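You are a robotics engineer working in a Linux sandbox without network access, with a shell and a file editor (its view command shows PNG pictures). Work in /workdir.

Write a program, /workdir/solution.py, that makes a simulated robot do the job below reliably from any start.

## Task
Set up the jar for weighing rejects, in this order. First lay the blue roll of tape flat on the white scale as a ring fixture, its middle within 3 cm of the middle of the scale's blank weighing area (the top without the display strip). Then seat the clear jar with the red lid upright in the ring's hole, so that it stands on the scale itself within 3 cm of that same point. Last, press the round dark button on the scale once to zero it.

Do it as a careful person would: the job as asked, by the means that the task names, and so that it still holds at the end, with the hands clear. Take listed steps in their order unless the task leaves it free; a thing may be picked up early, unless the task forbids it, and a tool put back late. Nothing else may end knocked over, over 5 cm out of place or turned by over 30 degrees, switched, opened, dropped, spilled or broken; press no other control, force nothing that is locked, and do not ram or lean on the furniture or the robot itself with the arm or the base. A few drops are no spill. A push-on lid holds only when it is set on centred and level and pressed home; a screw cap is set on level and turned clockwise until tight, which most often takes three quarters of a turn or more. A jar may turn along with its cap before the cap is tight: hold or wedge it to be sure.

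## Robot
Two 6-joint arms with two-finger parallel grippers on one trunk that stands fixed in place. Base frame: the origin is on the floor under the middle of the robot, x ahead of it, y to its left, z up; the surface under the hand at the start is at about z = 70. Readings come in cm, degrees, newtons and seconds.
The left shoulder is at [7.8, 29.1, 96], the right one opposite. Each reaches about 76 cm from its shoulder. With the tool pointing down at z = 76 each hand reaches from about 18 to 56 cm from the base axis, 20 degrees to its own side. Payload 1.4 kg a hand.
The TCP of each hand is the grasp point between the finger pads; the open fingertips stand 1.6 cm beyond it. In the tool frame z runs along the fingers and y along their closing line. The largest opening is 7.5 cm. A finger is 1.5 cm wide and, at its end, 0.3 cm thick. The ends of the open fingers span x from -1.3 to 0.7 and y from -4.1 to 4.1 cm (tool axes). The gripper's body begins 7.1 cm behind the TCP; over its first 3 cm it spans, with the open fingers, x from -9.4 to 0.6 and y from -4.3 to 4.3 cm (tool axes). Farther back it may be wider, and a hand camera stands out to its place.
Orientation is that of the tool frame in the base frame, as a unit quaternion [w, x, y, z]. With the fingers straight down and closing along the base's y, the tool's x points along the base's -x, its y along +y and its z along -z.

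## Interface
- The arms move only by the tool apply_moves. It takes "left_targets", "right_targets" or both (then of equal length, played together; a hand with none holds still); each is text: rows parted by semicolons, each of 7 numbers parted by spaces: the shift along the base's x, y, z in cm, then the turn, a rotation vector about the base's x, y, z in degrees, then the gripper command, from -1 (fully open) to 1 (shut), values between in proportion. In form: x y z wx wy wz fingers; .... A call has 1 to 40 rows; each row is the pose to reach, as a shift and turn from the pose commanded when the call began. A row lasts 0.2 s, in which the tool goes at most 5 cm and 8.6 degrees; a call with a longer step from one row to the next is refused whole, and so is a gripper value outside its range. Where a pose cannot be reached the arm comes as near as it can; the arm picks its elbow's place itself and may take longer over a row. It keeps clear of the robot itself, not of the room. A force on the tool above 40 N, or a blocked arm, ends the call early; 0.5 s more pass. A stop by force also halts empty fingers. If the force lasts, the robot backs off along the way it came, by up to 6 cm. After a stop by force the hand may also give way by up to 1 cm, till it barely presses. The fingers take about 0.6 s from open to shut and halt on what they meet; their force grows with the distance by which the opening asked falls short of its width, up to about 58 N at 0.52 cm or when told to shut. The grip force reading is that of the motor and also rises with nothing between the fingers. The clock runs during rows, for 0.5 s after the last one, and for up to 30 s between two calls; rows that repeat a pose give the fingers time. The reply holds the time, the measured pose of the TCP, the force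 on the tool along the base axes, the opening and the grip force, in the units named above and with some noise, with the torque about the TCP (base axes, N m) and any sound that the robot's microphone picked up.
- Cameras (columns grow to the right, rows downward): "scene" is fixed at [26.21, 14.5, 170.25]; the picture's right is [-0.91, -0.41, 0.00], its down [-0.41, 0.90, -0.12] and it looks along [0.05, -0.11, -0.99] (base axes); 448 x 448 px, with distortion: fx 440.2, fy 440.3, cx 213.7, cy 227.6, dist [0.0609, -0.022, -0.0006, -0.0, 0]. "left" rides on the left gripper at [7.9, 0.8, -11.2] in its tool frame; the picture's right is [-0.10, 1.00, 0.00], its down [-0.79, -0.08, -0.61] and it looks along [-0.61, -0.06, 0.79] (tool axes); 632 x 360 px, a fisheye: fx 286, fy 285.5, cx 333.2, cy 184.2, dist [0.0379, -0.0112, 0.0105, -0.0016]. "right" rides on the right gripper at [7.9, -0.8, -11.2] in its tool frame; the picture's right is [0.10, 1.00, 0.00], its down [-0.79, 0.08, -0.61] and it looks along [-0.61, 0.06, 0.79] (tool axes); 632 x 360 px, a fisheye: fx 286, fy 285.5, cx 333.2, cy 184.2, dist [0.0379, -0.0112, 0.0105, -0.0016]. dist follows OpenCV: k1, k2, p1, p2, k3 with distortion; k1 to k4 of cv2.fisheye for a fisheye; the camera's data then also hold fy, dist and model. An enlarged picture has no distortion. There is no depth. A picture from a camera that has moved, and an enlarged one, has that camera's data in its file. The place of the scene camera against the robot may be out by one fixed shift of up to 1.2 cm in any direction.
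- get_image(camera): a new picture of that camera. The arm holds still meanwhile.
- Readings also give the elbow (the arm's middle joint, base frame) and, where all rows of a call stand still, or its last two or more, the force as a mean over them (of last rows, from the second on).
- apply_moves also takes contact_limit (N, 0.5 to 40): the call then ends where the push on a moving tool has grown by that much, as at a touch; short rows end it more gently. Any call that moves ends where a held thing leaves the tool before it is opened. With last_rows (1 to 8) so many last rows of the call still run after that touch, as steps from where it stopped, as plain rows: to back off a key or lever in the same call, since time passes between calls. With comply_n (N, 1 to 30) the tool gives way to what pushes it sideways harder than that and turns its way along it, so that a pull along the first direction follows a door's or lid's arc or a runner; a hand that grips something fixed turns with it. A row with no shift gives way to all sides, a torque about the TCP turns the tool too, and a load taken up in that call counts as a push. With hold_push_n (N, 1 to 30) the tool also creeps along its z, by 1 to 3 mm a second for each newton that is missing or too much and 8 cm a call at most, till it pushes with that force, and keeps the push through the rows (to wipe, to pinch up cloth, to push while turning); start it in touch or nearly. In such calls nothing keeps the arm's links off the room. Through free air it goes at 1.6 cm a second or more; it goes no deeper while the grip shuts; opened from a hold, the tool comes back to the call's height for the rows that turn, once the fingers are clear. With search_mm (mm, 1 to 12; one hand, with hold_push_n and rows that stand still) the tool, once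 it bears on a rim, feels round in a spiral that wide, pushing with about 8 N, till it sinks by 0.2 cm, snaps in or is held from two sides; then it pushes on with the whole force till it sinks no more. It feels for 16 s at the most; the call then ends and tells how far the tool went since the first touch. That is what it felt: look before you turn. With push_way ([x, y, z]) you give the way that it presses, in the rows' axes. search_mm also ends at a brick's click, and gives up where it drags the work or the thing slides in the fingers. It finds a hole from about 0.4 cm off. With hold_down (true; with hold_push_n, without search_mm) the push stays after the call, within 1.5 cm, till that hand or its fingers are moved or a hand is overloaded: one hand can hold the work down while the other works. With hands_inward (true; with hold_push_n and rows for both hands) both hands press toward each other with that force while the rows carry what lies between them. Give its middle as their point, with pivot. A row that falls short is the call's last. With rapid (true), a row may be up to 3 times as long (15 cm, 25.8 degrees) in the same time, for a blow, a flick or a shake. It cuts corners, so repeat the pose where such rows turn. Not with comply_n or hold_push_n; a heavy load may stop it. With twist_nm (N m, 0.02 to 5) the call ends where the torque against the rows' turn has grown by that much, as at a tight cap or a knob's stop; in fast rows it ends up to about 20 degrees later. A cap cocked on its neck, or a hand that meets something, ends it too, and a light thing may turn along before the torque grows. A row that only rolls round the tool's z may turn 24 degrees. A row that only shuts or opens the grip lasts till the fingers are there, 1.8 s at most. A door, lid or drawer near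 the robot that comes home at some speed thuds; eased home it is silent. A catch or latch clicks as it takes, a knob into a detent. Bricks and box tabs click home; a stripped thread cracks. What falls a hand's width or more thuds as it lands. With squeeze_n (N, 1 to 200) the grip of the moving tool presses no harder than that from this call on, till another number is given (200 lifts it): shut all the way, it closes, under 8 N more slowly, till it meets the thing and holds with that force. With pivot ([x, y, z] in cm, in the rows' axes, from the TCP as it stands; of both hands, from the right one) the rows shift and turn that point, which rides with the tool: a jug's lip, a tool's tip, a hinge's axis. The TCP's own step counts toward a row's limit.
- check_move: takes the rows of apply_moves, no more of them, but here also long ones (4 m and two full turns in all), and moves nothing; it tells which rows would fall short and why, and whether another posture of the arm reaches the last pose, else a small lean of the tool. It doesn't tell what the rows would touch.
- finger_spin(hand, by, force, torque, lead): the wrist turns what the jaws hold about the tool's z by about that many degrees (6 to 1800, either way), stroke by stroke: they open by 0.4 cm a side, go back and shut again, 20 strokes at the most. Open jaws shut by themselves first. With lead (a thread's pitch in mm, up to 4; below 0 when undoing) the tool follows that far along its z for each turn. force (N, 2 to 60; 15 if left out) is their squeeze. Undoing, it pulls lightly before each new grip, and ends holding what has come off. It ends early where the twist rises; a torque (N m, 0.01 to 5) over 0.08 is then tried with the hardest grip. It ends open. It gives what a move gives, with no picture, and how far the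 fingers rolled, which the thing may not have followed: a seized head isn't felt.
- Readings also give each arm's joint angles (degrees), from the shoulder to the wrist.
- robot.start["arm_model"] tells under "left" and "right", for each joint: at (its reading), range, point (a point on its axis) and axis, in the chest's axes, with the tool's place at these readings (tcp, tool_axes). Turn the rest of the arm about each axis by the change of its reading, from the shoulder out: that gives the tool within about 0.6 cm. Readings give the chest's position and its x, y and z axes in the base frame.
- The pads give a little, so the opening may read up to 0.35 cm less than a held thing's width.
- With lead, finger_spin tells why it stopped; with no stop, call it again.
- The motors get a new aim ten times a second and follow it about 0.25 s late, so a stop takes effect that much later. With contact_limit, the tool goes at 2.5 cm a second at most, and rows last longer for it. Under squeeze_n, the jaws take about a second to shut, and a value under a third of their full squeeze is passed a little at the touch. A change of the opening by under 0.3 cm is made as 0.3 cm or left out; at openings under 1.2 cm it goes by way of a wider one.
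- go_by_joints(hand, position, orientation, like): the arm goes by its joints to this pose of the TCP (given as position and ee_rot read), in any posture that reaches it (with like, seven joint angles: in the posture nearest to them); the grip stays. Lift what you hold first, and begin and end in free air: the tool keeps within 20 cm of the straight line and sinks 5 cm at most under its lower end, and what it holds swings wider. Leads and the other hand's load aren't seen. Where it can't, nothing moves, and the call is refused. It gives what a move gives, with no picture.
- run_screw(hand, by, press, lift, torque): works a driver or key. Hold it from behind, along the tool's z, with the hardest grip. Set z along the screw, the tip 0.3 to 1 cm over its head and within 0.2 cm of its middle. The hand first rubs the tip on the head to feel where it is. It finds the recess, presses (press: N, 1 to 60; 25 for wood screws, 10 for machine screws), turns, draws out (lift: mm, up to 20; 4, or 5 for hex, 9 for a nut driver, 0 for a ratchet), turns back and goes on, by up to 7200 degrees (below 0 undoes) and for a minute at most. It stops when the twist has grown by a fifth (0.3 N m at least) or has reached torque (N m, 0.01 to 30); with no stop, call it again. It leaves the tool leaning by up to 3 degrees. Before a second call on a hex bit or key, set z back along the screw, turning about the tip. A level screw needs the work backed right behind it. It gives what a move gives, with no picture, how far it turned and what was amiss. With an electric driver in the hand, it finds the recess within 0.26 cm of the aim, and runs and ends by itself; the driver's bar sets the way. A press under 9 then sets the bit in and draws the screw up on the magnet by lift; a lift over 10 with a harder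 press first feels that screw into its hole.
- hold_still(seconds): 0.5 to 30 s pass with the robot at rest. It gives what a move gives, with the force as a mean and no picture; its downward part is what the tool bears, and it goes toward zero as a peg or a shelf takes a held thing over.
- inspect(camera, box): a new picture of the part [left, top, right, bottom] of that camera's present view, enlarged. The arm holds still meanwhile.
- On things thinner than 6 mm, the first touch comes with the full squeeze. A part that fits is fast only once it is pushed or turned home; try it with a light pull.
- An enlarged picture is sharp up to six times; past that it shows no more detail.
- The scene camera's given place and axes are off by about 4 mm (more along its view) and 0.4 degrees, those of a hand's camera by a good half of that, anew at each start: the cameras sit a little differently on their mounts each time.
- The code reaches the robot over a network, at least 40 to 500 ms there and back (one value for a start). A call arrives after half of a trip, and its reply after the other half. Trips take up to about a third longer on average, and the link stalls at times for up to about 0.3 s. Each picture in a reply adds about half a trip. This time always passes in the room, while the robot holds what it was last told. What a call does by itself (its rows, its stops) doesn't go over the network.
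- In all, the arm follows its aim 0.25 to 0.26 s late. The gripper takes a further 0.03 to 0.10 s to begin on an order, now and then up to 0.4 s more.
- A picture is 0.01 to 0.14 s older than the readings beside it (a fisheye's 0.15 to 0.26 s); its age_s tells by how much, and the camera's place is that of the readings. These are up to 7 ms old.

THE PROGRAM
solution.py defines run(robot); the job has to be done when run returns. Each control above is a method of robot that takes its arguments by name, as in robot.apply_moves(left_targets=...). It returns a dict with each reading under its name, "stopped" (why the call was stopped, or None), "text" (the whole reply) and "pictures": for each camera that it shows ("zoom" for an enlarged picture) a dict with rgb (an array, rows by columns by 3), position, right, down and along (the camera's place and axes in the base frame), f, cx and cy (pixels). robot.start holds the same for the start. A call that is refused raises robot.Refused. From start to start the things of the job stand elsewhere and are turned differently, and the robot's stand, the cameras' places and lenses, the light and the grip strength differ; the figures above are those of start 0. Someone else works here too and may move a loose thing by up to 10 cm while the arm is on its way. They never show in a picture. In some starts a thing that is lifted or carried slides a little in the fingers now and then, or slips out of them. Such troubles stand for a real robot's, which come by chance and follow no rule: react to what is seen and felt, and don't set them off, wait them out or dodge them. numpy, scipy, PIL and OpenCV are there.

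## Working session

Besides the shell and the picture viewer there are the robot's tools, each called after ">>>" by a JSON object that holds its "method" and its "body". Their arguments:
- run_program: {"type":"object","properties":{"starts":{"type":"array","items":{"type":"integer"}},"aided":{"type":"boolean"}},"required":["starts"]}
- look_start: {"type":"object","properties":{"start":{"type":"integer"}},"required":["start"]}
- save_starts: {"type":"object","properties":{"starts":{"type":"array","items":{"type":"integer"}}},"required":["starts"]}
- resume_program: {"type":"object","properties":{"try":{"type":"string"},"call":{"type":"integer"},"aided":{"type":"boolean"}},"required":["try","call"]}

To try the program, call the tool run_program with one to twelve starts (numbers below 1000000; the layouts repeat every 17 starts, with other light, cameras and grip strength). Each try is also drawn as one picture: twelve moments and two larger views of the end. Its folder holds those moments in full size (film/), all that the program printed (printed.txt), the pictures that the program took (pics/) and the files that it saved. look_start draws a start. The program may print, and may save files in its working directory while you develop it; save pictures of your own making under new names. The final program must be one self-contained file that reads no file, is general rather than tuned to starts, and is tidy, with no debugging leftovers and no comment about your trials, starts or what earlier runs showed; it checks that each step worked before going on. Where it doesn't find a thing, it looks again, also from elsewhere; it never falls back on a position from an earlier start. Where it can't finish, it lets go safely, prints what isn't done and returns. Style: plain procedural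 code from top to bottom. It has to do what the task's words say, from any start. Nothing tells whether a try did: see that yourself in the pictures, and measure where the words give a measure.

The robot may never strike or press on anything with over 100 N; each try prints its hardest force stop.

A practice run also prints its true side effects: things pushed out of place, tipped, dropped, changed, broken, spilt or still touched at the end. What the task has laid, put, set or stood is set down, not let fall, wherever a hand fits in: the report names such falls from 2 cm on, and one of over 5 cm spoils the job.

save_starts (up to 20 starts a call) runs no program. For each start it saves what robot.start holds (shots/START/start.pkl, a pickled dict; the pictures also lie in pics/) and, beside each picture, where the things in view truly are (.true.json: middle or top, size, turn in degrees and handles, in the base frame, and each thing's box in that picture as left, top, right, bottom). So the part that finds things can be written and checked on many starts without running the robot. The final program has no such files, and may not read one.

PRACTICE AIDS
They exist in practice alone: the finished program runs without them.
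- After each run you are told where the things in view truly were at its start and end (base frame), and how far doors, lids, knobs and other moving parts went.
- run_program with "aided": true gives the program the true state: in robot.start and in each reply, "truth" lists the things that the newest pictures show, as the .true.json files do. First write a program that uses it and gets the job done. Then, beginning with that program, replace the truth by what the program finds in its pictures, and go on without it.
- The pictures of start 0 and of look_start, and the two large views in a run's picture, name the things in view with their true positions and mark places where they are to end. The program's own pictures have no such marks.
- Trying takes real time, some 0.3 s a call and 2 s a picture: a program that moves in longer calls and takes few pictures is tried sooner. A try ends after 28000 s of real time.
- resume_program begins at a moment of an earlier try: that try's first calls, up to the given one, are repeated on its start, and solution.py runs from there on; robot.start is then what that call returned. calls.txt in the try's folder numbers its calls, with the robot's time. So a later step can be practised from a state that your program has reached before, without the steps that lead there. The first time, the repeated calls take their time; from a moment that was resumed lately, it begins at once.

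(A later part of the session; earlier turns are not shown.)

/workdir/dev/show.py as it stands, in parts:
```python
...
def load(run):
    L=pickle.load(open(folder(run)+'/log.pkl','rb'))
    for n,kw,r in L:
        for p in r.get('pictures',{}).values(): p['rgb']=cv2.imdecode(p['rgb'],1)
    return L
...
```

>>> {"method": "run_program", "body": {"starts": [7,8,9,10,11,12,13,14,15,16,17,18], "aided": true}}

```text
start 7: the program ran to its end; ended at 87 s after 86 calls; force stops 0; side effects: none; picture: runs/008_start7/film.png
truly, at the start (base frame, cm): masking tape middle [32.3, -19.2, 71.2], turned -111.0 degrees; kitchen scale pan top [41.8, 2.0, 71.8], turned -90.0 degrees; reject jar middle [39.7, 16.5, 74.4], turned 105.0 degrees; kitchen scale tare button middle [31.4, -3.5, 71.9], slid to -0.0 (shut 0.0, open 0.2); jar lid middle [39.7, 16.5, 78.4], turned 105.0 degrees; kitchen scale middle [40.0, 2.0, 70.9], turned -90.0 degrees; rubber stamp middle [58.0, 22.0, 73.4], turned -95.0 degrees; desk lamp middle [62.5, 31.6, 92.8], turned 20.0 degrees; green parts tray middle [61.5, -31.0, 71.7], turned 84.0 degrees
truly, at the end (base frame, cm): masking tape middle [41.6, 1.9, 73.0], turned -94.0 degrees; kitchen scale pan top [41.8, 2.0, 71.8], turned -90.0 degrees; reject jar middle [41.5, 1.9, 76.2], turned 89.0 degrees; kitchen scale tare button middle [31.4, -3.5, 71.9], slid to -0.0 (shut 0.0, open 0.2); desk lamp middle [62.5, 31.6, 92.8], turned 20.0 degrees; jar lid middle [41.5, 1.9, 80.2], turned 89.0 degrees; rubber stamp middle [58.0, 22.0, 73.4], turned -95.0 degrees; green parts tray middle [61.5, -31.0, 71.7], turned 84.0 degrees; kitchen scale middle [40.0, 2.0, 70.9], turned -90.0 degrees; desk lamp switch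 middle [64.4, 40.0, 72.2], slid to -0.0 (shut 0.0, open 0.2); white parts tray middle [60.5, -50.0, 71.5], turned 93.0 degrees
truly, parts that move: kitchen scale tare button slides from 0 (shut) to 2 (open) mm: -0 at the start, -0 to 2 on the way, -0 at the end; desk lamp switch slides from 0 (shut) to 2 (open) mm: -0 at the start, -0 to -0 on the way, -0 at the end; cord lock button slides from 0 (shut) to 3 (open) mm: -0 at the start, -0 to -0 on the way, -0 at the end

start 8: the program ran to its end; ended at 85 s after 86 calls; force stops 0; side effects: none; picture: runs/008_start8/film.png
truly, at the start (base frame, cm): masking tape middle [35.4, -17.0, 71.2], turned -87.0 degrees; kitchen scale pan top [41.8, 7.0, 71.8], turned -90.0 degrees; reject jar middle [36.7, 26.2, 74.4], turned -6.0 degrees; kitchen scale tare button middle [31.4, 1.5, 71.9], slid to -0.0 (shut 0.0, open 0.2); jar lid middle [36.7, 26.2, 78.4], turned -6.0 degrees; desk lamp middle [62.5, 36.6, 92.8], turned 20.0 degrees; rubber stamp middle [58.0, 27.0, 73.4], turned -95.0 degrees; kitchen scale middle [40.0, 7.0, 70.9], turned -90.0 degrees; desk lamp switch middle [64.4, 45.0, 72.2], slid to -0.0 (shut 0.0, open 0.2); index card middle [74.0, 28.0, 70.0], turned -88.0 degrees; green parts tray middle [61.5, -26.0, 71.7], turned 84.0 degrees; ink pad middle [74.4, 45.0, 70.8], turned 0.0 degrees
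truly, at the end (base frame, cm): masking tape middle [41.7, 6.7, 73.0], turned -111.0 degrees; kitchen scale pan top [41.8, 7.0, 71.8], turned -90.0 degrees; reject jar middle [41.6, 6.6, 76.2], turned -32.0 degrees; kitchen scale tare button middle [31.4, 1.5, 71.9], slid to -0.0 (shut 0.0, open 0.2); jar lid middle [41.6, 6.6, 80.2], turned -32.0 degrees; desk lamp middle [62.5, 36.6, 92.8], turned 20.0 degrees; rubber stamp middle [58.0, 27.0, 73.4], turned -95.0 degrees; kitchen scale middle [40.0, 7.0, 70.9], turned -90.0 degrees; green parts tray middle [61.5, -26.0, 71.7], turned 84.0 degrees; white parts tray middle [60.5, -45.0, 71.5], turned 93.0 degrees; desk lamp switch middle [64.4, 45.0, 72.2], slid to -0.0 (shut 0.0, open 0.2)
truly, parts that move: kitchen scale tare button slides from 0 (shut) to 2 (open) mm: -0 at the start, -0 to 2 on the way, -0 at the end; desk lamp switch slides from 0 (shut) to 2 (open) mm: -0 at the start, -0 to -0 on the way, -0 at the end; cord lock button slides from 0 (shut) to 3 (open) mm: -0 at the start, -0 to -0 on the way, -0 at the end

start 9: the program ran to its end; ended at 117 s after 86 calls; force stops 0; side effects: none; picture: runs/008_start9/film.png
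truly, at the start (base frame, cm): masking tape middle [35.1, -26.8, 71.2], turned -96.0 degrees; kitchen scale pan top [46.8, 7.0, 71.8], turned -90.0 degrees; reject jar middle [34.8, 36.5, 74.4], turned -115.0 degrees; kitchen scale tare button middle [36.4, 1.5, 71.9], slid to -0.0 (shut 0.0, open 0.2); jar lid middle [34.8, 36.5, 78.4], turned -115.0 degrees; kitchen scale middle [45.0, 7.0, 70.9], turned -90.0 degrees; green parts tray middle [66.5, -26.0, 71.7], turned 84.0 degrees; rubber stamp middle [63.0, 27.0, 73.4], turned -95.0 degrees; desk lamp middle [67.5, 36.6, 92.8], turned 20.0 degrees; cord lock button middle [75.1, -11.2, 70.8], slid to -0.0 (shut 0.0, open 0.3); finished cord lock middle [75.7, -11.0, 70.8], turned 109.0 degrees; finished cord lock middle [75.8, -14.9, 70.8], turned -167.0 degrees; finished cord lock middle [75.9, -7.2, 70.8], turned -132.0 degrees; cord lock button middle [76.0, -15.5, 70.8], slid to -0.0 (shut 0.0, open 0.3); blue parts tray middle [78.0, -11.0, 71.7], turned 94.0 degrees
truly, at the end (base frame, cm): masking tape middle [46.6, 6.6, 73.0], turned -149.0 degrees; kitchen scale pan top [46.8, 7.0, 71.8], turned -90.0 degrees; reject jar middle [46.6, 6.6, 76.2], turned -98.0 degrees; kitchen scale tare button middle [36.4, 1.5, 71.9], slid to -0.0 (shut 0.0, open 0.2); jar lid middle [46.6, 6.6, 80.2], turned -98.0 degrees; kitchen scale middle [45.0, 7.0, 70.9], turned -90.0 degrees; desk lamp middle [67.5, 36.6, 92.8], turned 20.0 degrees; rubber stamp middle [63.0, 27.0, 73.4], turned -95.0 degrees; green parts tray middle [66.5, -26.0, 71.7], turned 84.0 degrees; white parts tray middle [65.5, -45.0, 71.5], turned 93.0 degrees
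truly, parts that move: kitchen scale tare button slides from 0 (shut) to 2 (open) mm: -0 at the start, -0 to 2 on the way, -0 at the end; cord lock button slides from 0 (shut) to 3 (open) mm: -0 at the start, -0 to -0 on the way, -0 at the end; desk lamp switch slides from 0 (shut) to 2 (open) mm: -0 at the start, -0 to -0 on the way, -0 at the end

start 10: the program ran to its end; ended at 93 s after 95 calls; force stops 0; side effects: none; picture: runs/008_start10/film.png
truly, at the start (base frame, cm): masking tape middle [37.1, -16.9, 71.2], turned 134.0 degrees; kitchen scale pan top [46.8, 2.0, 71.8], turned -90.0 degrees; reject jar middle [40.7, 31.6, 74.4], turned -15.0 degrees; kitchen scale tare button middle [36.4, -3.5, 71.9], slid to -0.0 (shut 0.0, open 0.2); jar lid middle [40.7, 31.6, 78.4], turned -15.0 degrees; kitchen scale middle [45.0, 2.0, 70.9], turned -90.0 degrees; rubber stamp middle [63.0, 22.0, 73.4], turned -95.0 degrees; desk lamp middle [67.5, 31.6, 92.8], turned 20.0 degrees
truly, at the end (base frame, cm): masking tape middle [46.8, 1.9, 73.0], turned 113.0 degrees; kitchen scale pan top [46.8, 2.0, 71.8], turned -90.0 degrees; reject jar middle [46.8, 1.9, 76.2], turned 9.0 degrees; kitchen scale tare button middle [36.4, -3.5, 71.9], slid to -0.0 (shut 0.0, open 0.2); jar lid middle [46.8, 1.9, 80.2], turned 9.0 degrees; desk lamp middle [67.5, 31.6, 92.8], turned 20.0 degrees; rubber stamp middle [63.0, 22.0, 73.4], turned -95.0 degrees; kitchen scale middle [45.0, 2.0, 70.9], turned -90.0 degrees; green parts tray middle [66.5, -31.0, 71.7], turned 84.0 degrees
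truly, parts that move: kitchen scale tare button slides from 0 (shut) to 2 (open) mm: -0 at the start, -0 to 2 on the way, -0 at the end; cord lock button slides from 0 (shut) to 3 (open) mm: -0 at the start, -0 to -0 on the way, -0 at the end; desk lamp switch slides from 0 (shut) to 2 (open) mm: -0 at the start, -0 to -0 on the way, -0 at the end

start 11: the program ran to its end; ended at 105 s after 84 calls; force stops 0; side effects: none; picture: runs/008_start11/film.png
truly, at the start (base frame, cm): masking tape middle [39.1, -35.3, 71.2], turned -3.0 degrees; kitchen scale pan top [36.8, -3.0, 71.8], turned -90.0 degrees; reject jar middle [35.2, 15.1, 74.4], turned 133.0 degrees; kitchen scale tare button middle [26.4, -8.5, 71.9], slid to -0.0 (shut 0.0, open 0.2); jar lid middle [35.2, 15.1, 78.4], turned 133.0 degrees; kitchen scale middle [35.0, -3.0, 70.9], turned -90.0 degrees; rubber stamp middle [53.0, 17.0, 73.4], turned -95.0 degrees; green parts tray middle [56.5, -36.0, 71.7], turned 84.0 degrees; desk lamp middle [57.5, 26.6, 92.8], turned 20.0 degrees; cord lock button middle [65.1, -21.2, 70.8], slid to -0.0 (shut 0.0, open 0.3); finished cord lock middle [65.7, -21.0, 70.8], turned 109.0 degrees; finished cord lock middle [65.9, -17.2, 70.8], turned -132.0 degrees
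truly, at the end (base frame, cm): masking tape middle [37.0, -2.8, 73.0], turned 48.0 degrees; kitchen scale pan top [36.8, -3.0, 71.8], turned -90.0 degrees; reject jar middle [36.9, -2.9, 76.2], turned 114.0 degrees; kitchen scale tare button middle [26.4, -8.5, 71.9], slid to -0.0 (shut 0.0, open 0.2); desk lamp middle [57.5, 26.6, 92.8], turned 20.0 degrees; jar lid middle [36.9, -2.9, 80.2], turned 114.0 degrees; rubber stamp middle [53.0, 17.0, 73.4], turned -95.0 degrees; green parts tray middle [56.5, -36.0, 71.7], turned 84.0 degrees; desk lamp switch middle [59.4, 34.9, 72.2], slid to -0.0 (shut 0.0, open 0.2); kitchen scale middle [35.0, -3.0, 70.9], turned -90.0 degrees; white parts tray middle [55.5, -55.0, 71.5], turned 93.0 degrees; cord lock button middle [65.1, -21.2, 70.8], slid to -0.0 (shut 0.0, open 0.3); finished cord lock middle [65.7, -21.0, 70.8], turned 109.0 degrees; finished cord lock middle [65.9, -17.2, 70.8], turned -132.0 degrees
truly, parts that move: kitchen scale tare button slides from 0 (shut) to 2 (open) mm: -0 at the start, -0 to 2 on the way, -0 at the end; cord lock button slides from 0 (shut) to 3 (open) mm: -0 at the start, -0 to -0 on the way, -0 at the end; desk lamp switch slides from 0 (shut) to 2 (open) mm: -0 at the start, -0 to -0 on the way, -0 at the end

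start 12: the program ran to its end; ended at 161 s after 106 calls; force stops 0; side effects: none; picture: runs/008_start12/film.png
truly, at the start (base frame, cm): masking tape middle [47.2, -27.7, 71.2], turned 170.0 degrees; kitchen scale pan top [41.8, 2.0, 71.8], turned -90.0 degrees; reject jar middle [35.4, 34.2, 74.4], turned -4.0 degrees; kitchen scale tare button middle [31.4, -3.5, 71.9], slid to -0.0 (shut 0.0, open 0.2); jar lid middle [35.4, 34.2, 78.4], turned -4.0 degrees; kitchen scale middle [40.0, 2.0, 70.9], turned -90.0 degrees; rubber stamp middle [58.0, 22.0, 73.4], turned -95.0 degrees; desk lamp middle [62.5, 31.6, 92.8], turned 20.0 degrees; white parts tray middle [60.5, -50.0, 71.5], turned 93.0 degrees; desk lamp switch middle [64.4, 39.9, 72.2], slid to -0.0 (shut 0.0, open 0.2); index card middle [74.0, 23.0, 70.0], turned -88.0 degrees
truly, at the end (base frame, cm): masking tape middle [42.0, 2.2, 73.0], turned -158.0 degrees; kitchen scale pan top [41.8, 2.0, 71.8], turned -90.0 degrees; reject jar middle [41.8, 2.2, 76.2], turned -124.0 degrees; kitchen scale tare button middle [31.4, -3.5, 71.9], slid to -0.0 (shut 0.0, open 0.2); desk lamp middle [62.5, 31.6, 92.8], turned 20.0 degrees; jar lid middle [41.8, 2.2, 80.2], turned -124.0 degrees; rubber stamp middle [58.0, 22.0, 73.4], turned -95.0 degrees; green parts tray middle [61.5, -31.0, 71.7], turned 84.0 degrees; kitchen scale middle [40.0, 2.0, 70.9], turned -90.0 degrees; desk lamp switch middle [64.4, 39.9, 72.2], slid to -0.0 (shut 0.0, open 0.2); white parts tray middle [60.5, -50.0, 71.5], turned 93.0 degrees
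truly, parts that move: kitchen scale tare button slides from 0 (shut) to 2 (open) mm: -0 at the start, -0 to 2 on the way, -0 at the end; desk lamp switch slides from 0 (shut) to 2 (open) mm: -0 at the start, -0 to -0 on the way, -0 at the end; cord lock button slides from 0 (shut) to 3 (open) mm: -0 at the start, -0 to -0 on the way, -0 at the end

start 13: the program ran to its end; ended at 88 s after 87 calls; force stops 0; side effects: none; picture: runs/008_start13/film.png
truly, at the start (base frame, cm): masking tape middle [45.8, -17.5, 71.2], turned 90.0 degrees; kitchen scale pan top [41.8, 7.0, 71.8], turned -90.0 degrees; reject jar middle [39.1, 40.5, 74.4], turned 157.0 degrees; kitchen scale tare button middle [31.4, 1.5, 71.9], slid to -0.0 (shut 0.0, open 0.2); jar lid middle [39.1, 40.5, 78.4], turned 157.0 degrees; white parts tray middle [60.5, -45.0, 71.5], turned 93.0 degrees; kitchen scale middle [40.0, 7.0, 70.9], turned -90.0 degrees; rubber stamp middle [58.0, 27.0, 73.4], turned -95.0 degrees; desk lamp middle [62.5, 36.6, 92.8], turned 20.0 degrees; green parts tray middle [61.5, -26.0, 71.7], turned 84.0 degrees; cord lock plunger middle [70.9, -43.2, 70.2], turned -62.0 degrees; cord lock plunger middle [71.9, -45.2, 70.2], turned -36.0 degrees; cord lock plunger middle [71.7, -41.3, 70.2], turned 41.0 degrees; cord lock plunger middle [72.6, -47.4, 70.2], turned -176.0 degrees; cord lock housing middle [72.8, -42.9, 70.4], turned 104.0 degrees; cord lock plunger middle [72.6, -39.3, 70.2], turned 18.0 degrees
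truly, at the end (base frame, cm): masking tape middle [42.6, 6.8, 73.0], turned 53.0 degrees; kitchen scale pan top [41.8, 7.0, 71.8], turned -90.0 degrees; reject jar middle [42.7, 6.6, 76.2], turned 107.0 degrees; kitchen scale tare button middle [31.4, 1.5, 71.9], slid to -0.0 (shut 0.0, open 0.2); jar lid middle [42.7, 6.6, 80.2], turned 107.0 degrees; desk lamp middle [62.5, 36.6, 92.8], turned 20.0 degrees; kitchen scale middle [40.0, 7.0, 70.9], turned -90.0 degrees; rubber stamp middle [58.0, 27.0, 73.4], turned -95.0 degrees; green parts tray middle [61.5, -26.0, 71.7], turned 84.0 degrees; white parts tray middle [60.5, -45.0, 71.5], turned 93.0 degrees; desk lamp switch middle [64.4, 44.9, 72.2], slid to -0.0 (shut 0.0, open 0.2)
truly, parts that move: kitchen scale tare button slides from 0 (shut) to 2 (open) mm: -0 at the start, -0 to 2 on the way, -0 at the end; desk lamp switch slides from 0 (shut) to 2 (open) mm: -0 at the start, -0 to -0 on the way, -0 at the end; cord lock button slides from 0 (shut) to 3 (open) mm: -0 at the start, -0 to -0 on the way, -0 at the end

start 14: the program ran to its end; ended at 93 s after 89 calls; force stops 0; side effects: none; picture: runs/008_start14/film.png
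truly, at the start (base frame, cm): masking tape middle [39.2, -24.5, 71.2], turned 127.0 degrees; kitchen scale pan top [41.8, 7.0, 71.8], turned -90.0 degrees; reject jar middle [43.2, 35.2, 74.4], turned 100.0 degrees; kitchen scale tare button middle [31.4, 1.5, 71.9], slid to -0.0 (shut 0.0, open 0.2); jar lid middle [43.2, 35.2, 78.4], turned 100.0 degrees; kitchen scale middle [40.0, 7.0, 70.9], turned -90.0 degrees; rubber stamp middle [58.0, 27.0, 73.4], turned -95.0 degrees; desk lamp middle [62.5, 36.6, 92.8], turned 20.0 degrees; white parts tray middle [60.5, -45.0, 71.5], turned 93.0 degrees; desk lamp switch middle [64.4, 45.0, 72.2], slid to -0.0 (shut 0.0, open 0.2)
truly, at the end (base frame, cm): masking tape middle [41.6, 6.8, 73.0], turned 118.0 degrees; kitchen scale pan top [41.8, 7.0, 71.8], turned -90.0 degrees; reject jar middle [41.6, 6.7, 76.2], turned 57.0 degrees; kitchen scale tare button middle [31.4, 1.5, 71.9], slid to -0.0 (shut 0.0, open 0.2); jar lid middle [41.6, 6.7, 80.2], turned 57.0 degrees; desk lamp middle [62.5, 36.6, 92.8], turned 20.0 degrees; rubber stamp middle [58.0, 27.0, 73.4], turned -95.0 degrees; kitchen scale middle [40.0, 7.0, 70.9], turned -90.0 degrees; green parts tray middle [61.5, -26.0, 71.7], turned 84.0 degrees; white parts tray middle [60.5, -45.0, 71.5], turned 93.0 degrees; desk lamp switch middle [64.4, 45.0, 72.2], slid to -0.0 (shut 0.0, open 0.2)
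truly, parts that move: kitchen scale tare button slides from 0 (shut) to 2 (open) mm: -0 at the start, -0 to 2 on the way, -0 at the end; desk lamp switch slides from 0 (shut) to 2 (open) mm: -0 at the start, -0 to -0 on the way, -0 at the end; cord lock button slides from 0 (shut) to 3 (open) mm: -0 at the start, -0 to -0 on the way, -0 at the end

start 15: the program ran to its end; ended at 120 s after 96 calls; force stops 0; side effects: none; picture: runs/008_start15/film.png
truly, at the start (base frame, cm): masking tape middle [31.0, -30.3, 71.2], turned -98.0 degrees; kitchen scale pan top [41.8, -3.0, 71.8], turned -90.0 degrees; reject jar middle [27.1, 22.2, 74.4], turned 151.0 degrees; kitchen scale tare button middle [31.4, -8.5, 71.9], slid to -0.0 (shut 0.0, open 0.2); jar lid middle [27.1, 22.2, 78.4], turned 151.0 degrees; kitchen scale middle [40.0, -3.0, 70.9], turned -90.0 degrees; rubber stamp middle [58.0, 17.0, 73.4], turned -95.0 degrees; green parts tray middle [61.5, -36.0, 71.7], turned 84.0 degrees; desk lamp middle [62.5, 26.6, 92.8], turned 20.0 degrees; finished cord lock middle [70.7, -21.0, 70.8], turned 109.0 degrees; finished cord lock middle [70.9, -17.2, 70.8], turned -132.0 degrees; finished cord lock middle [70.8, -24.9, 70.8], turned -167.0 degrees; blue parts tray middle [73.0, -21.0, 71.7], turned 94.0 degrees
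truly, at the end (base frame, cm): masking tape middle [42.1, -3.0, 73.0], turned -36.0 degrees; kitchen scale pan top [41.8, -3.0, 71.8], turned -90.0 degrees; reject jar middle [42.2, -2.8, 76.2], turned -140.0 degrees; kitchen scale tare button middle [31.4, -8.5, 71.9], slid to -0.0 (shut 0.0, open 0.2); desk lamp middle [62.5, 26.6, 92.8], turned 20.0 degrees; jar lid middle [42.2, -2.8, 80.2], turned -140.0 degrees; rubber stamp middle [58.0, 17.0, 73.4], turned -95.0 degrees; kitchen scale middle [40.0, -3.0, 70.9], turned -90.0 degrees; green parts tray middle [61.5, -36.0, 71.7], turned 84.0 degrees; desk lamp switch middle [64.4, 34.9, 72.2], slid to -0.0 (shut 0.0, open 0.2); white parts tray middle [60.5, -55.0, 71.5], turned 93.0 degrees
truly, parts that move: kitchen scale tare button slides from 0 (shut) to 2 (open) mm: -0 at the start, -0 to 2 on the way, -0 at the end; desk lamp switch slides from 0 (shut) to 2 (open) mm: -0 at the start, -0 to -0 on the way, -0 at the end; cord lock button slides from 0 (shut) to 3 (open) mm: -0 at the start, -0 to -0 on the way, -0 at the end

start 16: the program ran to its end; ended at 128 s after 90 calls; force stops 0; side effects: none; picture: runs/008_start16/film.png
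truly, at the start (base frame, cm): masking tape middle [32.2, -29.0, 71.2], turned -48.0 degrees; kitchen scale pan top [41.8, 2.0, 71.8], turned -90.0 degrees; reject jar middle [31.8, 18.5, 74.4], turned -78.0 degrees; kitchen scale tare button middle [31.4, -3.5, 71.9], slid to -0.0 (shut 0.0, open 0.2); jar lid middle [31.8, 18.5, 78.4], turned -78.0 degrees; kitchen scale middle [40.0, 2.0, 70.9], turned -90.0 degrees; rubber stamp middle [58.0, 22.0, 73.4], turned -95.0 degrees; green parts tray middle [61.5, -31.0, 71.7], turned 84.0 degrees; desk lamp middle [62.5, 31.6, 92.8], turned 20.0 degrees; cord lock button middle [70.1, -16.2, 70.8], slid to -0.0 (shut 0.0, open 0.3); finished cord lock middle [70.8, -19.9, 70.8], turned -167.0 degrees; finished cord lock middle [70.7, -16.0, 70.8], turned 109.0 degrees; finished cord lock middle [70.9, -12.2, 70.8], turned -132.0 degrees
truly, at the end (base frame, cm): masking tape middle [41.9, 1.8, 73.0], turned -39.0 degrees; kitchen scale pan top [41.8, 2.0, 71.8], turned -90.0 degrees; reject jar middle [42.3, 1.4, 76.2], turned -88.0 degrees; kitchen scale tare button middle [31.4, -3.5, 71.9], slid to -0.0 (shut 0.0, open 0.2); desk lamp middle [62.5, 31.6, 92.8], turned 20.0 degrees; jar lid middle [42.3, 1.4, 80.2], turned -88.0 degrees; rubber stamp middle [58.0, 22.0, 73.4], turned -95.0 degrees; kitchen scale middle [40.0, 2.0, 70.9], turned -90.0 degrees; green parts tray middle [61.5, -31.0, 71.7], turned 84.0 degrees; desk lamp switch middle [64.4, 39.9, 72.2], slid to -0.0 (shut 0.0, open 0.2); white parts tray middle [60.5, -50.0, 71.5], turned 93.0 degrees
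truly, parts that move: kitchen scale tare button slides from 0 (shut) to 2 (open) mm: -0 at the start, -0 to 2 on the way, -0 at the end; cord lock button slides from 0 (shut) to 3 (open) mm: -0 at the start, -0 to -0 on the way, -0 at the end; desk lamp switch slides from 0 (shut) to 2 (open) mm: -0 at the start, -0 to -0 on the way, -0 at the end

start 17: the program ran to its end; ended at 92 s after 84 calls; force stops 0; side effects: none; picture: runs/008_start17/film.png
truly, at the start (base frame, cm): masking tape middle [35.5, -23.3, 71.2], turned 160.0 degrees; kitchen scale pan top [46.8, 2.0, 71.8], turned -90.0 degrees; reject jar middle [45.7, 36.7, 74.4], turned -119.0 degrees; kitchen scale tare button middle [36.4, -3.5, 71.9], slid to -0.0 (shut 0.0, open 0.2); kitchen scale middle [45.0, 2.0, 70.9], turned -90.0 degrees; jar lid middle [45.7, 36.7, 78.4], turned -119.0 degrees; rubber stamp middle [63.0, 22.0, 73.4], turned -95.0 degrees
truly, at the end (base frame, cm): masking tape middle [46.9, 2.0, 73.0], turned 141.0 degrees; kitchen scale pan top [46.8, 2.0, 71.8], turned -90.0 degrees; reject jar middle [47.0, 1.7, 76.2], turned -164.0 degrees; kitchen scale tare button middle [36.4, -3.5, 71.9], slid to -0.0 (shut 0.0, open 0.2); jar lid middle [47.0, 1.7, 80.2], turned -164.0 degrees; desk lamp middle [67.5, 31.6, 92.8], turned 20.0 degrees; rubber stamp middle [63.0, 22.0, 73.4], turned -95.0 degrees; kitchen scale middle [45.0, 2.0, 70.9], turned -90.0 degrees; green parts tray middle [66.5, -31.0, 71.7], turned 84.0 degrees
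truly, parts that move: kitchen scale tare button slides from 0 (shut) to 2 (open) mm: -0 at the start, -0 to 2 on the way, -0 at the end; cord lock button slides from 0 (shut) to 3 (open) mm: -0 at the start, -0 to -0 on the way, -0 at the end; desk lamp switch slides from 0 (shut) to 2 (open) mm: -0 at the start, -0 to -0 on the way, -0 at the end

start 18: the program ran to its end; ended at 117 s after 94 calls; force stops 0; side effects: none; picture: runs/008_start18/film.png
truly, at the start (base frame, cm): masking tape middle [42.9, -37.7, 71.2], turned -173.0 degrees; kitchen scale pan top [41.8, -3.0, 71.8], turned -90.0 degrees; reject jar middle [33.0, 11.0, 74.4], turned -62.0 degrees; kitchen scale tare button middle [31.4, -8.5, 71.9], slid to -0.0 (shut 0.0, open 0.2); jar lid middle [33.0, 11.0, 78.4], turned -62.0 degrees; kitchen scale middle [40.0, -3.0, 70.9], turned -90.0 degrees; rubber stamp middle [58.0, 17.0, 73.4], turned -95.0 degrees; green parts tray middle [61.5, -36.0, 71.7], turned 84.0 degrees
truly, at the end (base frame, cm): masking tape middle [42.4, -2.4, 73.0], turned -136.0 degrees; kitchen scale pan top [41.8, -3.0, 71.8], turned -90.0 degrees; reject jar middle [42.7, -2.5, 76.2], turned -23.0 degrees; kitchen scale tare button middle [31.4, -8.5, 71.9], slid to -0.0 (shut 0.0, open 0.2); desk lamp middle [62.5, 26.6, 92.8], turned 20.0 degrees; jar lid middle [42.7, -2.5, 80.2], turned -23.0 degrees; rubber stamp middle [58.0, 17.0, 73.4], turned -95.0 degrees; kitchen scale middle [40.0, -3.0, 70.9], turned -90.0 degrees; green parts tray middle [61.5, -36.0, 71.7], turned 84.0 degrees; desk lamp switch middle [64.4, 34.9, 72.2], slid to -0.0 (shut 0.0, open 0.2); white parts tray middle [60.5, -55.0, 71.5], turned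 93.0 degrees
truly, parts that move: kitchen scale tare button slides from 0 (shut) to 2 (open) mm: -0 at the start, -0 to 2 on the way, -0 at the end; desk lamp switch slides from 0 (shut) to 2 (open) mm: -0 at the start, -0 to -0 on the way, -0 at the end; cord lock button slides from 0 (shut) to 3 (open) mm: -0 at the start, -0 to -0 on the way, -0 at the end
```

```bash
cd /workdir && cat > dev/summ.py <<'EOF'
import sys, glob, pickle, numpy as np
from scipy.spatial.transform import Rotation as R
np.set_printoptions(precision=2, suppress=True, linewidth=200, legacy='1.25')
def tr(r, name):
    for t in r.get('truth', []):
        if t['name'] == name: return t
def summ(d, verbose):
    L = pickle.load(open(d + '/log.pkl', 'rb'))
    out = []; last = {}; rd = L[0][2]; base = {}; clicks = 0
    for i, (n, kw, r) in enumerate(L):
        if 'left_position' in r: rd = r
        if r.get('heard'): out.append(f"{i} heard {r['heard']}")
        if r.get('stopped') and 'as much as was asked' not in r['stopped']: out.append(f"{i} STOP {r['stopped'][:70]}")
        for name in ('masking tape', 'reject jar', 'kitchen scale'):
            t = tr(r, name)
            if not t: continue
            c = np.array(t['centre']); held = None
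            for h in ('left', 'right'):
                p = np.array(rd[h + '_position']); w, *v = rd[h + '_ee_rot']; Q = R.from_quat([*v, w]).as_matrix()
                if np.linalg.norm(c - p) < 7 and rd[h + '_gripper_force'] > 5 and rd[h + '_opening'] > 1 and name != 'kitchen scale':
                    held = Q.T @ (c - p)
            if held is not None:
                b = base.setdefault(name, held)
                if verbose or np.linalg.norm(held - b) > 0.45 or t['tilt'] > 2:
                    out.append(f"{i} held {name[-4:]} d={held - b} tilt {t['tilt']}")
            else:
                if name in last and np.linalg.norm(c - last[name]) > 0.5:
                    out.append(f"{i} {'left' if name in base else 'MOVED'} {name[-5:]} {last[name]} -> {c} tilt {t['tilt']}")
                elif t['tilt'] > 3: out.append(f"{i} tilted {name[-4:]} {t['tilt']}")
                base.pop(name, None)
            last[name] = c
    print(d.split('/')[-1], len(L), 'calls', '%.0f s' % rd['time'], ' | '.join(out))
for a in sys.argv[1:]:
    if a == '-v': continue
    pat = f'runs/{int(a.split("_")[0]):03d}_start' + (a.split('_')[1] if '_' in a else '*')
    for d in sorted(glob.glob(pat), key=lambda x: int(x.split('start')[1])): summ(d, '-v' in sys.argv)
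EOF
python3 dev/summ.py 7 8
```

```text
007_start1 89 calls 109 s 53 held  jar d=[ 0.52 -0.07  0.05] tilt 1 | 54 held  jar d=[ 0.52 -0.07  0.05] tilt 1 | 55 held  jar d=[ 0.55 -0.06  0.01] tilt 0 | 56 held  jar d=[ 0.55 -0.06  0.01] tilt 0 | 57 held  jar d=[ 0.55 -0.06  0.13] tilt 0 | 58 held  jar d=[ 0.55 -0.06  0.13] tilt 0 | 59 held  jar d=[ 0.51 -0.08  0.03] tilt 0 | 60 held  jar d=[ 0.51 -0.11  0.14] tilt 1 | 61 held  jar d=[ 0.5  -0.03  0.08] tilt 1 | 62 held  jar d=[ 0.5  -0.03  0.08] tilt 1 | 78 heard click
007_start2 88 calls 95 s 22 held tape d=[ 0.12 -0.38  0.32] tilt 1 | 23 held tape d=[ 0.12 -0.38  0.32] tilt 1 | 24 held tape d=[ 0.22 -0.44  0.38] tilt 1 | 25 held tape d=[ 0.22 -0.44  0.38] tilt 1 | 26 held tape d=[ 0.17 -0.5   0.29] tilt 1 | 27 held tape d=[ 0.17 -0.5   0.29] tilt 1 | 28 held tape d=[ 0.23 -0.36  0.31] tilt 0 | 29 held tape d=[ 0.23 -0.36  0.31] tilt 0 | 52 held  jar d=[0.41 0.38 0.31] tilt 1 | 53 held  jar d=[0.41 0.38 0.31] tilt 1 | 54 held  jar d=[0.45 0.24 0.34] tilt 0 | 55 held  jar d=[0.45 0.24 0.34] tilt 0 | 56 held  jar d=[0.43 0.23 0.31] tilt 1 | 57 held  jar d=[0.4  0.23 0.28] tilt 1 | 58 held  jar d=[0.4  0.23 0.28] tilt 1 | 59 held  jar d=[0.42 0.37 0.36] tilt 1 | 60 held tape d=[ 0.48 -0.02 -0.25] tilt 0 | 60 held  jar d=[0.41 0.3  0.33] tilt 1 | 61 held tape d=[ 0.09 -0.04 -0.86] tilt 0 | 61 held  jar d=[0.5  0.31 0.3 ] tilt 1 | 62 held tape d=[ 0.09 -0.04 -0.86] tilt 0 | 62 held  jar d=[0.5  0.31 0.3 ] tilt 1 | 63 left t jar [42.   2.2 76.7] -> [42.   2.1 76.2] tilt 0 | 77 heard click
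007_start3 91 calls 91 s 21 held tape d=[0.04 0.58 0.54] tilt 1 | 22 held tape d=[0.04 0.58 0.54] tilt 1 | 23 held tape d=[-0.45  0.68  0.23] tilt 1 | 24 held tape d=[0.03 0.72 0.51] tilt 2 | 25 held tape d=[0.1  0.7  0.47] tilt 2 | 26 held tape d=[0.1  0.7  0.47] tilt 2 | 27 held tape d=[0.08 0.74 0.38] tilt 2 | 28 held tape d=[0.08 0.74 0.38] tilt 2 | 29 held tape d=[0.07 0.62 0.42] tilt 2 | 30 held tape d=[0.07 0.62 0.42] tilt 2 | 31 left  tape [46.9  7.3 73.9] -> [46.9  7.3 73. ] tilt 0 | 53 held  jar d=[ 0.54 -0.35 -0.12] tilt 1 | 54 held  jar d=[ 0.54 -0.35 -0.12] tilt 1 | 55 held  jar d=[ 0.76 -0.37 -0.14] tilt 1 | 56 held  jar d=[ 0.76 -0.37 -0.14] tilt 1 | 57 held  jar d=[ 0.77 -0.33 -0.19] tilt 1 | 58 held  jar d=[ 0.75 -0.44 -0.13] tilt 0 | 59 held  jar d=[ 0.75 -0.44 -0.13] tilt 0 | 60 held  jar d=[ 0.7  -0.46 -0.19] tilt 1 | 61 held tape d=[ 0.02 -0.09 -1.25] tilt 0 | 61 held  jar d=[ 0.73 -0.4  -0.12] tilt 1 | 62 held tape d=[-0.   -0.1  -1.58] tilt 0 | 62 held  jar d=[ 0.71 -0.42 -0.16] tilt 1 | 63 held tape d=[-0.   -0.1  -1.58] tilt 0 | 63 held  jar d=[ 0.71 -0.42 -0.16] tilt 1 | 80 heard click
007_start4 104 calls 123 s 22 held tape d=[0.55 0.34 0.06] tilt 1 | 23 held tape d=[0.48 0.34 0.11] tilt 0 | 24 held tape d=[0.48 0.34 0.11] tilt 0 | 25 held tape d=[0.55 0.28 0.01] tilt 0 | 26 held tape d=[0.55 0.28 0.01] tilt 0 | 27 held tape d=[0.51 0.26 0.04] tilt 0 | 28 held tape d=[0.51 0.26 0.04] tilt 0 | 49 STOP stopped in row 6 (left hand): the held thing left the tool; the comman | 49 left t jar [33.3 26.9 74.4] -> [29.2 24.5 74.8] tilt 13 | 50 MOVED t jar [29.2 24.5 74.8] -> [30.  25.3 74.4] tilt 0 | 76 held tape d=[-0.03  0.35 -0.52] tilt 0 | 77 held tape d=[ 0.01  0.34 -0.72] tilt 0 | 78 held tape d=[ 0.01  0.34 -0.72] tilt 0 | 79 left t jar [47.   1.6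 77. ] -> [46.9  1.6 76.2] tilt 0 | 93 heard click
007_start5 90 calls 91 s 21 held tape d=[-0.54 -1.83  0.67] tilt 1 | 22 held tape d=[-0.54 -1.83  0.67] tilt 1 | 23 held tape d=[-0.39 -1.86  0.61] tilt 1 | 24 held tape d=[-0.5  -1.85  0.52] tilt 1 | 25 held tape d=[-0.37 -1.96  0.71] tilt 0 | 26 held tape d=[-0.37 -1.96  0.71] tilt 0 | 27 held tape d=[-0.37 -1.99  0.71] tilt 1 | 28 held tape d=[-0.37 -1.99  0.71] tilt 1 | 29 left  tape [48.6  2.  73.5] -> [48.6  2.1 73. ] tilt 0 | 51 held  jar d=[-0.62  0.25  0.45] tilt 1 | 52 held  jar d=[-0.62  0.25  0.45] tilt 1 | 53 held  jar d=[-0.69  0.34  0.5 ] tilt 1 | 54 held  jar d=[-0.69  0.34  0.5 ] tilt 1 | 55 held  jar d=[-0.67  0.36  0.5 ] tilt 1 | 56 held  jar d=[-0.67  0.36  0.5 ] tilt 1 | 57 held  jar d=[-0.67  0.35  0.52] tilt 1 | 58 held tape d=[ 0.04 -0.48 -1.34] tilt 0 | 58 held  jar d=[-0.61  0.27  0.46] tilt 1 | 59 held tape d=[ 0.08 -0.39 -1.26] tilt 0 | 59 held  jar d=[-0.65  0.28  0.54] tilt 1 | 60 held tape d=[ 0.08 -0.39 -1.26] tilt 0 | 60 held  jar d=[-0.65  0.28  0.54] tilt 1 | 79 heard click
007_start6 86 calls 93 s 18 held tape d=[0.09 0.04 0.11] tilt 4 | 19 held tape d=[0.09 0.04 0.11] tilt 4 | 20 held tape d=[-0.02 -0.15  0.24] tilt 3 | 21 held tape d=[-0.02 -0.15  0.24] tilt 3 | 22 held tape d=[-0.03 -0.16  0.28] tilt 4 | 23 held tape d=[-0.03 -0.16  0.28] tilt 4 | 24 held tape d=[ 0.03 -0.21  0.29] tilt 4 | 25 held tape d=[ 0.03 -0.21  0.29] tilt 4 | 26 held tape d=[ 0.01 -0.23  0.26] tilt 3 | 27 held tape d=[ 0.01 -0.23  0.26] tilt 3 | 57 held tape d=[ 0.59  0.03 -0.67] tilt 0 | 58 held tape d=[ 0.05 -0.05 -1.71] tilt 0 | 59 held tape d=[ 0.05 -0.05 -1.71] tilt 0 | 75 heard click
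008_start7 87 calls 87 s 20 held tape d=[ 0.63 -0.33  0.35] tilt 5 | 21 held tape d=[ 0.63 -0.33  0.35] tilt 5 | 22 held tape d=[ 0.6  -0.32  0.41] tilt 7 | 23 held tape d=[ 0.6  -0.32  0.41] tilt 7 | 24 held tape d=[ 0.6  -0.39  0.3 ] tilt 6 | 25 held tape d=[ 0.62 -0.31  0.34] tilt 6 | 26 held tape d=[ 0.62 -0.31  0.34] tilt 6 | 27 held tape d=[ 0.64 -0.26  0.41] tilt 6 | 28 held tape d=[ 0.64 -0.26  0.41] tilt 6 | 29 left  tape [41.7  1.9 73.6] -> [41.6  1.9 73. ] tilt 0 | 58 held tape d=[-0.07 -0.06 -0.95] tilt 0 | 59 held tape d=[-0.03 -0.1  -1.22] tilt 0 | 60 held tape d=[-0.03 -0.1  -1.22] tilt 0 | 76 heard click
008_start8 87 calls 85 s 21 held tape d=[-0.37 -0.5   0.4 ] tilt 2 | 22 held tape d=[-0.37 -0.5   0.4 ] tilt 2 | 23 held tape d=[-0.43 -0.62  0.37] tilt 1 | 24 held tape d=[-0.43 -0.62  0.37] tilt 1 | 25 held tape d=[-0.39 -0.62  0.38] tilt 1 | 26 held tape d=[-0.39 -0.62  0.38] tilt 1 | 27 held tape d=[-0.38 -0.5   0.37] tilt 1 | 28 held tape d=[-0.38 -0.5   0.37] tilt 1 | 59 held tape d=[-0.12  0.06 -0.91] tilt 0 | 60 held tape d=[-0.12  0.07 -1.2 ] tilt 0 | 61 held tape d=[-0.12  0.07 -1.2 ] tilt 0 | 76 heard click
008_start9 87 calls 116 s 20 held tape d=[ 0.3   0.42 -0.14] tilt 3 | 21 held tape d=[ 0.3   0.42 -0.14] tilt 3 | 22 held tape d=[ 0.59  0.46 -0.05] tilt 2 | 23 held tape d=[ 0.59  0.46 -0.05] tilt 2 | 24 held tape d=[0.6  0.36 0.03] tilt 1 | 25 held tape d=[0.51 0.4  0.03] tilt 0 | 26 held tape d=[0.51 0.4  0.03] tilt 0 | 27 held tape d=[ 0.45  0.41 -0.01] tilt 0 | 28 held tape d=[ 0.45  0.41 -0.01] tilt 0 | 58 held tape d=[-0.04 -0.04 -0.62] tilt 0 | 59 held tape d=[ 0.03 -0.07 -1.03] tilt 0 | 60 held tape d=[ 0.03 -0.07 -1.03] tilt 0 | 76 heard click
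008_start10 96 calls 93 s 8 MOVED  tape [ 37.1 -16.9  71.2] -> [ 36.3 -21.9  71.2] tilt 0 | 31 held tape d=[-0.28 -0.55  0.45] tilt 2 | 32 held tape d=[-0.28 -0.55  0.45] tilt 2 | 33 held tape d=[-0.24 -0.63  0.38] tilt 1 | 34 held tape d=[-0.24 -0.63  0.38] tilt 1 | 35 held tape d=[-0.33 -0.62  0.41] tilt 1 | 36 held tape d=[-0.33 -0.62  0.41] tilt 1 | 37 held tape d=[-0.22 -0.62  0.37] tilt 0 | 38 held tape d=[-0.22 -0.62  0.37] tilt 0 | 61 held  jar d=[-0.48  0.92  0.33] tilt 1 | 62 held  jar d=[-0.48  0.92  0.33] tilt 1 | 63 held  jar d=[-0.44  1.08  0.36] tilt 0 | 64 held  jar d=[-0.44  1.08  0.36] tilt 0 | 65 held  jar d=[-0.51  1.07  0.35] tilt 0 | 66 held  jar d=[-0.51  1.07  0.35] tilt 0 | 67 held  jar d=[-0.34  0.9   0.35] tilt 0 | 68 held  jar d=[-0.38  0.94  0.4 ] tilt 0 | 69 held  jar d=[-0.44  0.94  0.4 ] tilt 0 | 70 held  jar d=[-0.44  0.94  0.4 ] tilt 0 | 71 left t jar [46.6  2.  77.7] -> [46.8  1.9 76.2] tilt 0 | 85 heard click
008_start11 85 calls 104 s 20 held tape d=[ 0.13 -0.52  0.24] tilt 2 | 21 held tape d=[ 0.13 -0.52  0.24] tilt 2 | 22 held tape d=[ 0.15 -0.52  0.23] tilt 1 | 23 held tape d=[ 0.15 -0.52  0.23] tilt 1 | 24 held tape d=[ 0.22 -0.54  0.19] tilt 1 | 25 held tape d=[ 0.22 -0.54  0.19] tilt 1 | 26 held tape d=[ 0.25 -0.46  0.22] tilt 1 | 27 held tape d=[ 0.25 -0.46  0.22] tilt 1 | 50 held  jar d=[0.26 0.57 0.2 ] tilt 1 | 51 held  jar d=[0.26 0.57 0.2 ] tilt 1 | 52 held  jar d=[0.34 0.67 0.24] tilt 0 | 53 held  jar d=[0.34 0.67 0.24] tilt 0 | 54 held  jar d=[0.3  0.66 0.29] tilt 0 | 55 held  jar d=[0.3  0.66 0.29] tilt 0 | 56 held  jar d=[0.27 0.68 0.19] tilt 0 | 57 held tape d=[-0.22 -0.09 -0.95] tilt 0 | 57 held  jar d=[0.27 0.64 0.22] tilt 0 | 58 held tape d=[-0.24 -0.26 -1.28] tilt 0 | 58 held  jar d=[0.28 0.5  0.29] tilt 0 | 59 held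 tape d=[-0.24 -0.26 -1.28] tilt 0 | 59 held  jar d=[0.28 0.5  0.29] tilt 0 | 74 heard click
008_start12 107 calls 159 s 20 STOP stopped in row 5 (right hand): the held thing left the tool; the comma | 20 left  tape [ 46.9 -27.7  74.6] -> [ 46.5 -23.4  71.2] tilt 0 | 40 held tape d=[ 0.02 -1.06  0.4 ] tilt 1 | 41 held tape d=[ 0.02 -1.06  0.4 ] tilt 1 | 42 held tape d=[-0.04 -1.15  0.39] tilt 1 | 43 held tape d=[-0.04 -1.15  0.39] tilt 1 | 44 held tape d=[ 0.   -1.25  0.39] tilt 1 | 45 held tape d=[ 0.   -1.25  0.39] tilt 1 | 46 held tape d=[-0.03 -1.12  0.34] tilt 0 | 47 held tape d=[-0.03 -1.12  0.34] tilt 0 | 68 held  jar d=[-0.05 -0.1   0.53] tilt 2 | 69 held  jar d=[-0.05 -0.1   0.53] tilt 2 | 70 held  jar d=[ 0.21 -0.24  1.04] tilt 2 | 71 held  jar d=[ 0.21 -0.24  1.04] tilt 2 | 72 held  jar d=[ 0.29 -0.37  1.07] tilt 2 | 73 held  jar d=[ 0.27 -0.35  1.13] tilt 1 | 74 held  jar d=[ 0.27 -0.35  1.13] tilt 1 | 75 held  jar d=[ 0.28 -0.36  1.07] tilt 1 | 76 held  jar d=[ 0.28 -0.36  1.07] tilt 1 | 77 held  jar d=[ 0.25 -0.25  0.94] tilt 2 | 78 held  jar d=[ 0.21 -0.33  1.06] tilt 1 | 79 held  jar d=[ 0.09 -0.39  1.06] tilt 1 | 80 held  jar d=[ 0.09 -0.39  1.06] tilt 1 | 96 heard click
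008_start13 88 calls 88 s 51 held  jar d=[-0.34  1.37 -0.01] tilt 2 | 52 held  jar d=[-0.34  1.37 -0.01] tilt 2 | 53 held  jar d=[-0.36  1.44 -0.13] tilt 1 | 54 held  jar d=[-0.39  1.53 -0.13] tilt 1 | 55 held  jar d=[-0.39  1.53 -0.13] tilt 1 | 56 held  jar d=[-0.36  1.54 -0.09] tilt 1 | 57 held  jar d=[-0.42  1.45 -0.08] tilt 1 | 58 held  jar d=[-0.34  1.34 -0.09] tilt 1 | 59 held tape d=[-0.02 -0.02 -0.96] tilt 0 | 59 held  jar d=[-0.27  1.49 -0.06] tilt 1 | 60 held tape d=[ 0.03 -0.21 -1.43] tilt 0 | 60 held  jar d=[-0.34  1.29 -0.12] tilt 0 | 61 held tape d=[ 0.03 -0.21 -1.43] tilt 0 | 61 held  jar d=[-0.34  1.29 -0.12] tilt 0 | 77 heard click
008_start14 90 calls 93 s 21 held tape d=[-0.27 -0.68  0.59] tilt 2 | 22 held tape d=[-0.27 -0.68  0.59] tilt 2 | 23 held tape d=[-0.25 -0.57  0.68] tilt 1 | 24 held tape d=[-0.25 -0.57  0.68] tilt 1 | 25 held tape d=[-0.14 -0.6   0.68] tilt 1 | 26 held tape d=[-0.14 -0.6   0.68] tilt 1 | 27 held tape d=[-0.25 -0.61  0.58] tilt 0 | 28 held tape d=[-0.25 -0.61  0.58] tilt 0 | 52 held  jar d=[-0.03  0.69 -0.05] tilt 2 | 53 held  jar d=[-0.03  0.69 -0.05] tilt 2 | 54 held  jar d=[-0.03  0.6  -0.  ] tilt 0 | 55 held  jar d=[-0.03  0.6  -0.  ] tilt 0 | 56 held  jar d=[ 0.01  0.69 -0.03] tilt 1 | 57 held  jar d=[-0.01  0.64 -0.09] tilt 0 | 58 held  jar d=[-0.01  0.64 -0.09] tilt 0 | 59 held  jar d=[-0.01  0.64 -0.06] tilt 0 | 60 held tape d=[-0.29 -0.09 -1.22] tilt 0 | 60 held  jar d=[ 0.01  0.6  -0.08] tilt 0 | 61 held tape d=[-0.12 -0.11 -1.51] tilt 0 | 61 held  jar d=[ 0.03  0.58 -0.07] tilt 0 | 62 held tape d=[-0.12 -0.11 -1.51] tilt 0 | 62 held  jar d=[ 0.03  0.58 -0.07] tilt 0 | 79 heard click
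008_start15 97 calls 119 s 8 MOVED  tape [ 31.  -30.3  71.2] -> [ 32.  -37.3  71.3] tilt 0 | 9 MOVED  tape [ 32.  -37.3  71.3] -> [ 32.4 -40.2  71.2] tilt 0 | 29 held tape d=[-0.08  1.24  0.2 ] tilt 2 | 30 held tape d=[-0.08  1.24  0.2 ] tilt 2 | 31 held tape d=[-0.08  1.39  0.24] tilt 1 | 32 held tape d=[-0.08  1.39  0.24] tilt 1 | 33 held tape d=[0.04 1.39 0.18] tilt 0 | 34 held tape d=[0.04 1.39 0.18] tilt 0 | 35 held tape d=[-0.03  1.33  0.16] tilt 0 | 36 held tape d=[-0.03  1.33  0.16] tilt 0 | 59 held  jar d=[-0.33 -0.42  0.28] tilt 1 | 60 held  jar d=[-0.33 -0.42  0.28] tilt 1 | 61 held  jar d=[-0.1  -0.34  0.29] tilt 1 | 62 held  jar d=[-0.1  -0.34  0.29] tilt 1 | 63 held  jar d=[-0.16 -0.29  0.32] tilt 1 | 64 held  jar d=[-0.16 -0.29  0.32] tilt 1 | 65 held  jar d=[-0.18 -0.35  0.22] tilt 1 | 66 held tape d=[-0.05  0.12 -0.89] tilt 0 | 66 held  jar d=[-0.25 -0.35  0.23] tilt 1 | 67 held tape d=[ 0.02 -0.05 -1.18] tilt 0 | 67 held  jar d=[-0.19 -0.37  0.35] tilt 1 | 68 held tape d=[ 0.02 -0.05 -1.18] tilt 0 | 68 held  jar d=[-0.19 -0.37  0.35] tilt 1 | 86 heard click
008_start16 91 calls 127 s 57 held  jar d=[0.33 0.25 0.19] tilt 1 | 80 heard click
008_start17 85 calls 91 s 20 held tape d=[-0.16 -0.6   0.43] tilt 1 | 21 held tape d=[-0.16 -0.6   0.43] tilt 1 | 22 held tape d=[-0.2  -0.62  0.34] tilt 1 | 23 held tape d=[-0.2  -0.62  0.34] tilt 1 | 24 held tape d=[-0.18 -0.64  0.37] tilt 1 | 25 held tape d=[-0.18 -0.64  0.37] tilt 1 | 26 held tape d=[-0.08 -0.56  0.36] tilt 0 | 27 held tape d=[-0.08 -0.56  0.36] tilt 0 | 50 held  jar d=[ 0.09 -0.55  0.25] tilt 2 | 51 held  jar d=[ 0.09 -0.55  0.25] tilt 2 | 52 held  jar d=[ 0.13 -0.52  0.24] tilt 1 | 53 held  jar d=[ 0.13 -0.52  0.24] tilt 1 | 54 held  jar d=[ 0.09 -0.69  0.27] tilt 0 | 55 held  jar d=[ 0.09 -0.69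  0.27] tilt 0 | 56 held  jar d=[ 0.16 -0.67  0.29] tilt 0 | 57 held  jar d=[ 0.1  -0.66  0.24] tilt 1 | 58 held  jar d=[ 0.13 -0.65  0.25] tilt 1 | 59 held  jar d=[ 0.13 -0.65  0.25] tilt 1 | 60 left t jar [47.   1.7 78.5] -> [47.   1.7 76.2] tilt 0 | 74 heard click
008_start18 95 calls 116 s 8 MOVED  tape [ 42.9 -37.7  71.2] -> [ 45.5 -32.3  71.2] tilt 0 | 69 left t jar [42.4 -2.5 77.6] -> [42.7 -2.5 76.2] tilt 0 | 84 heard click
```

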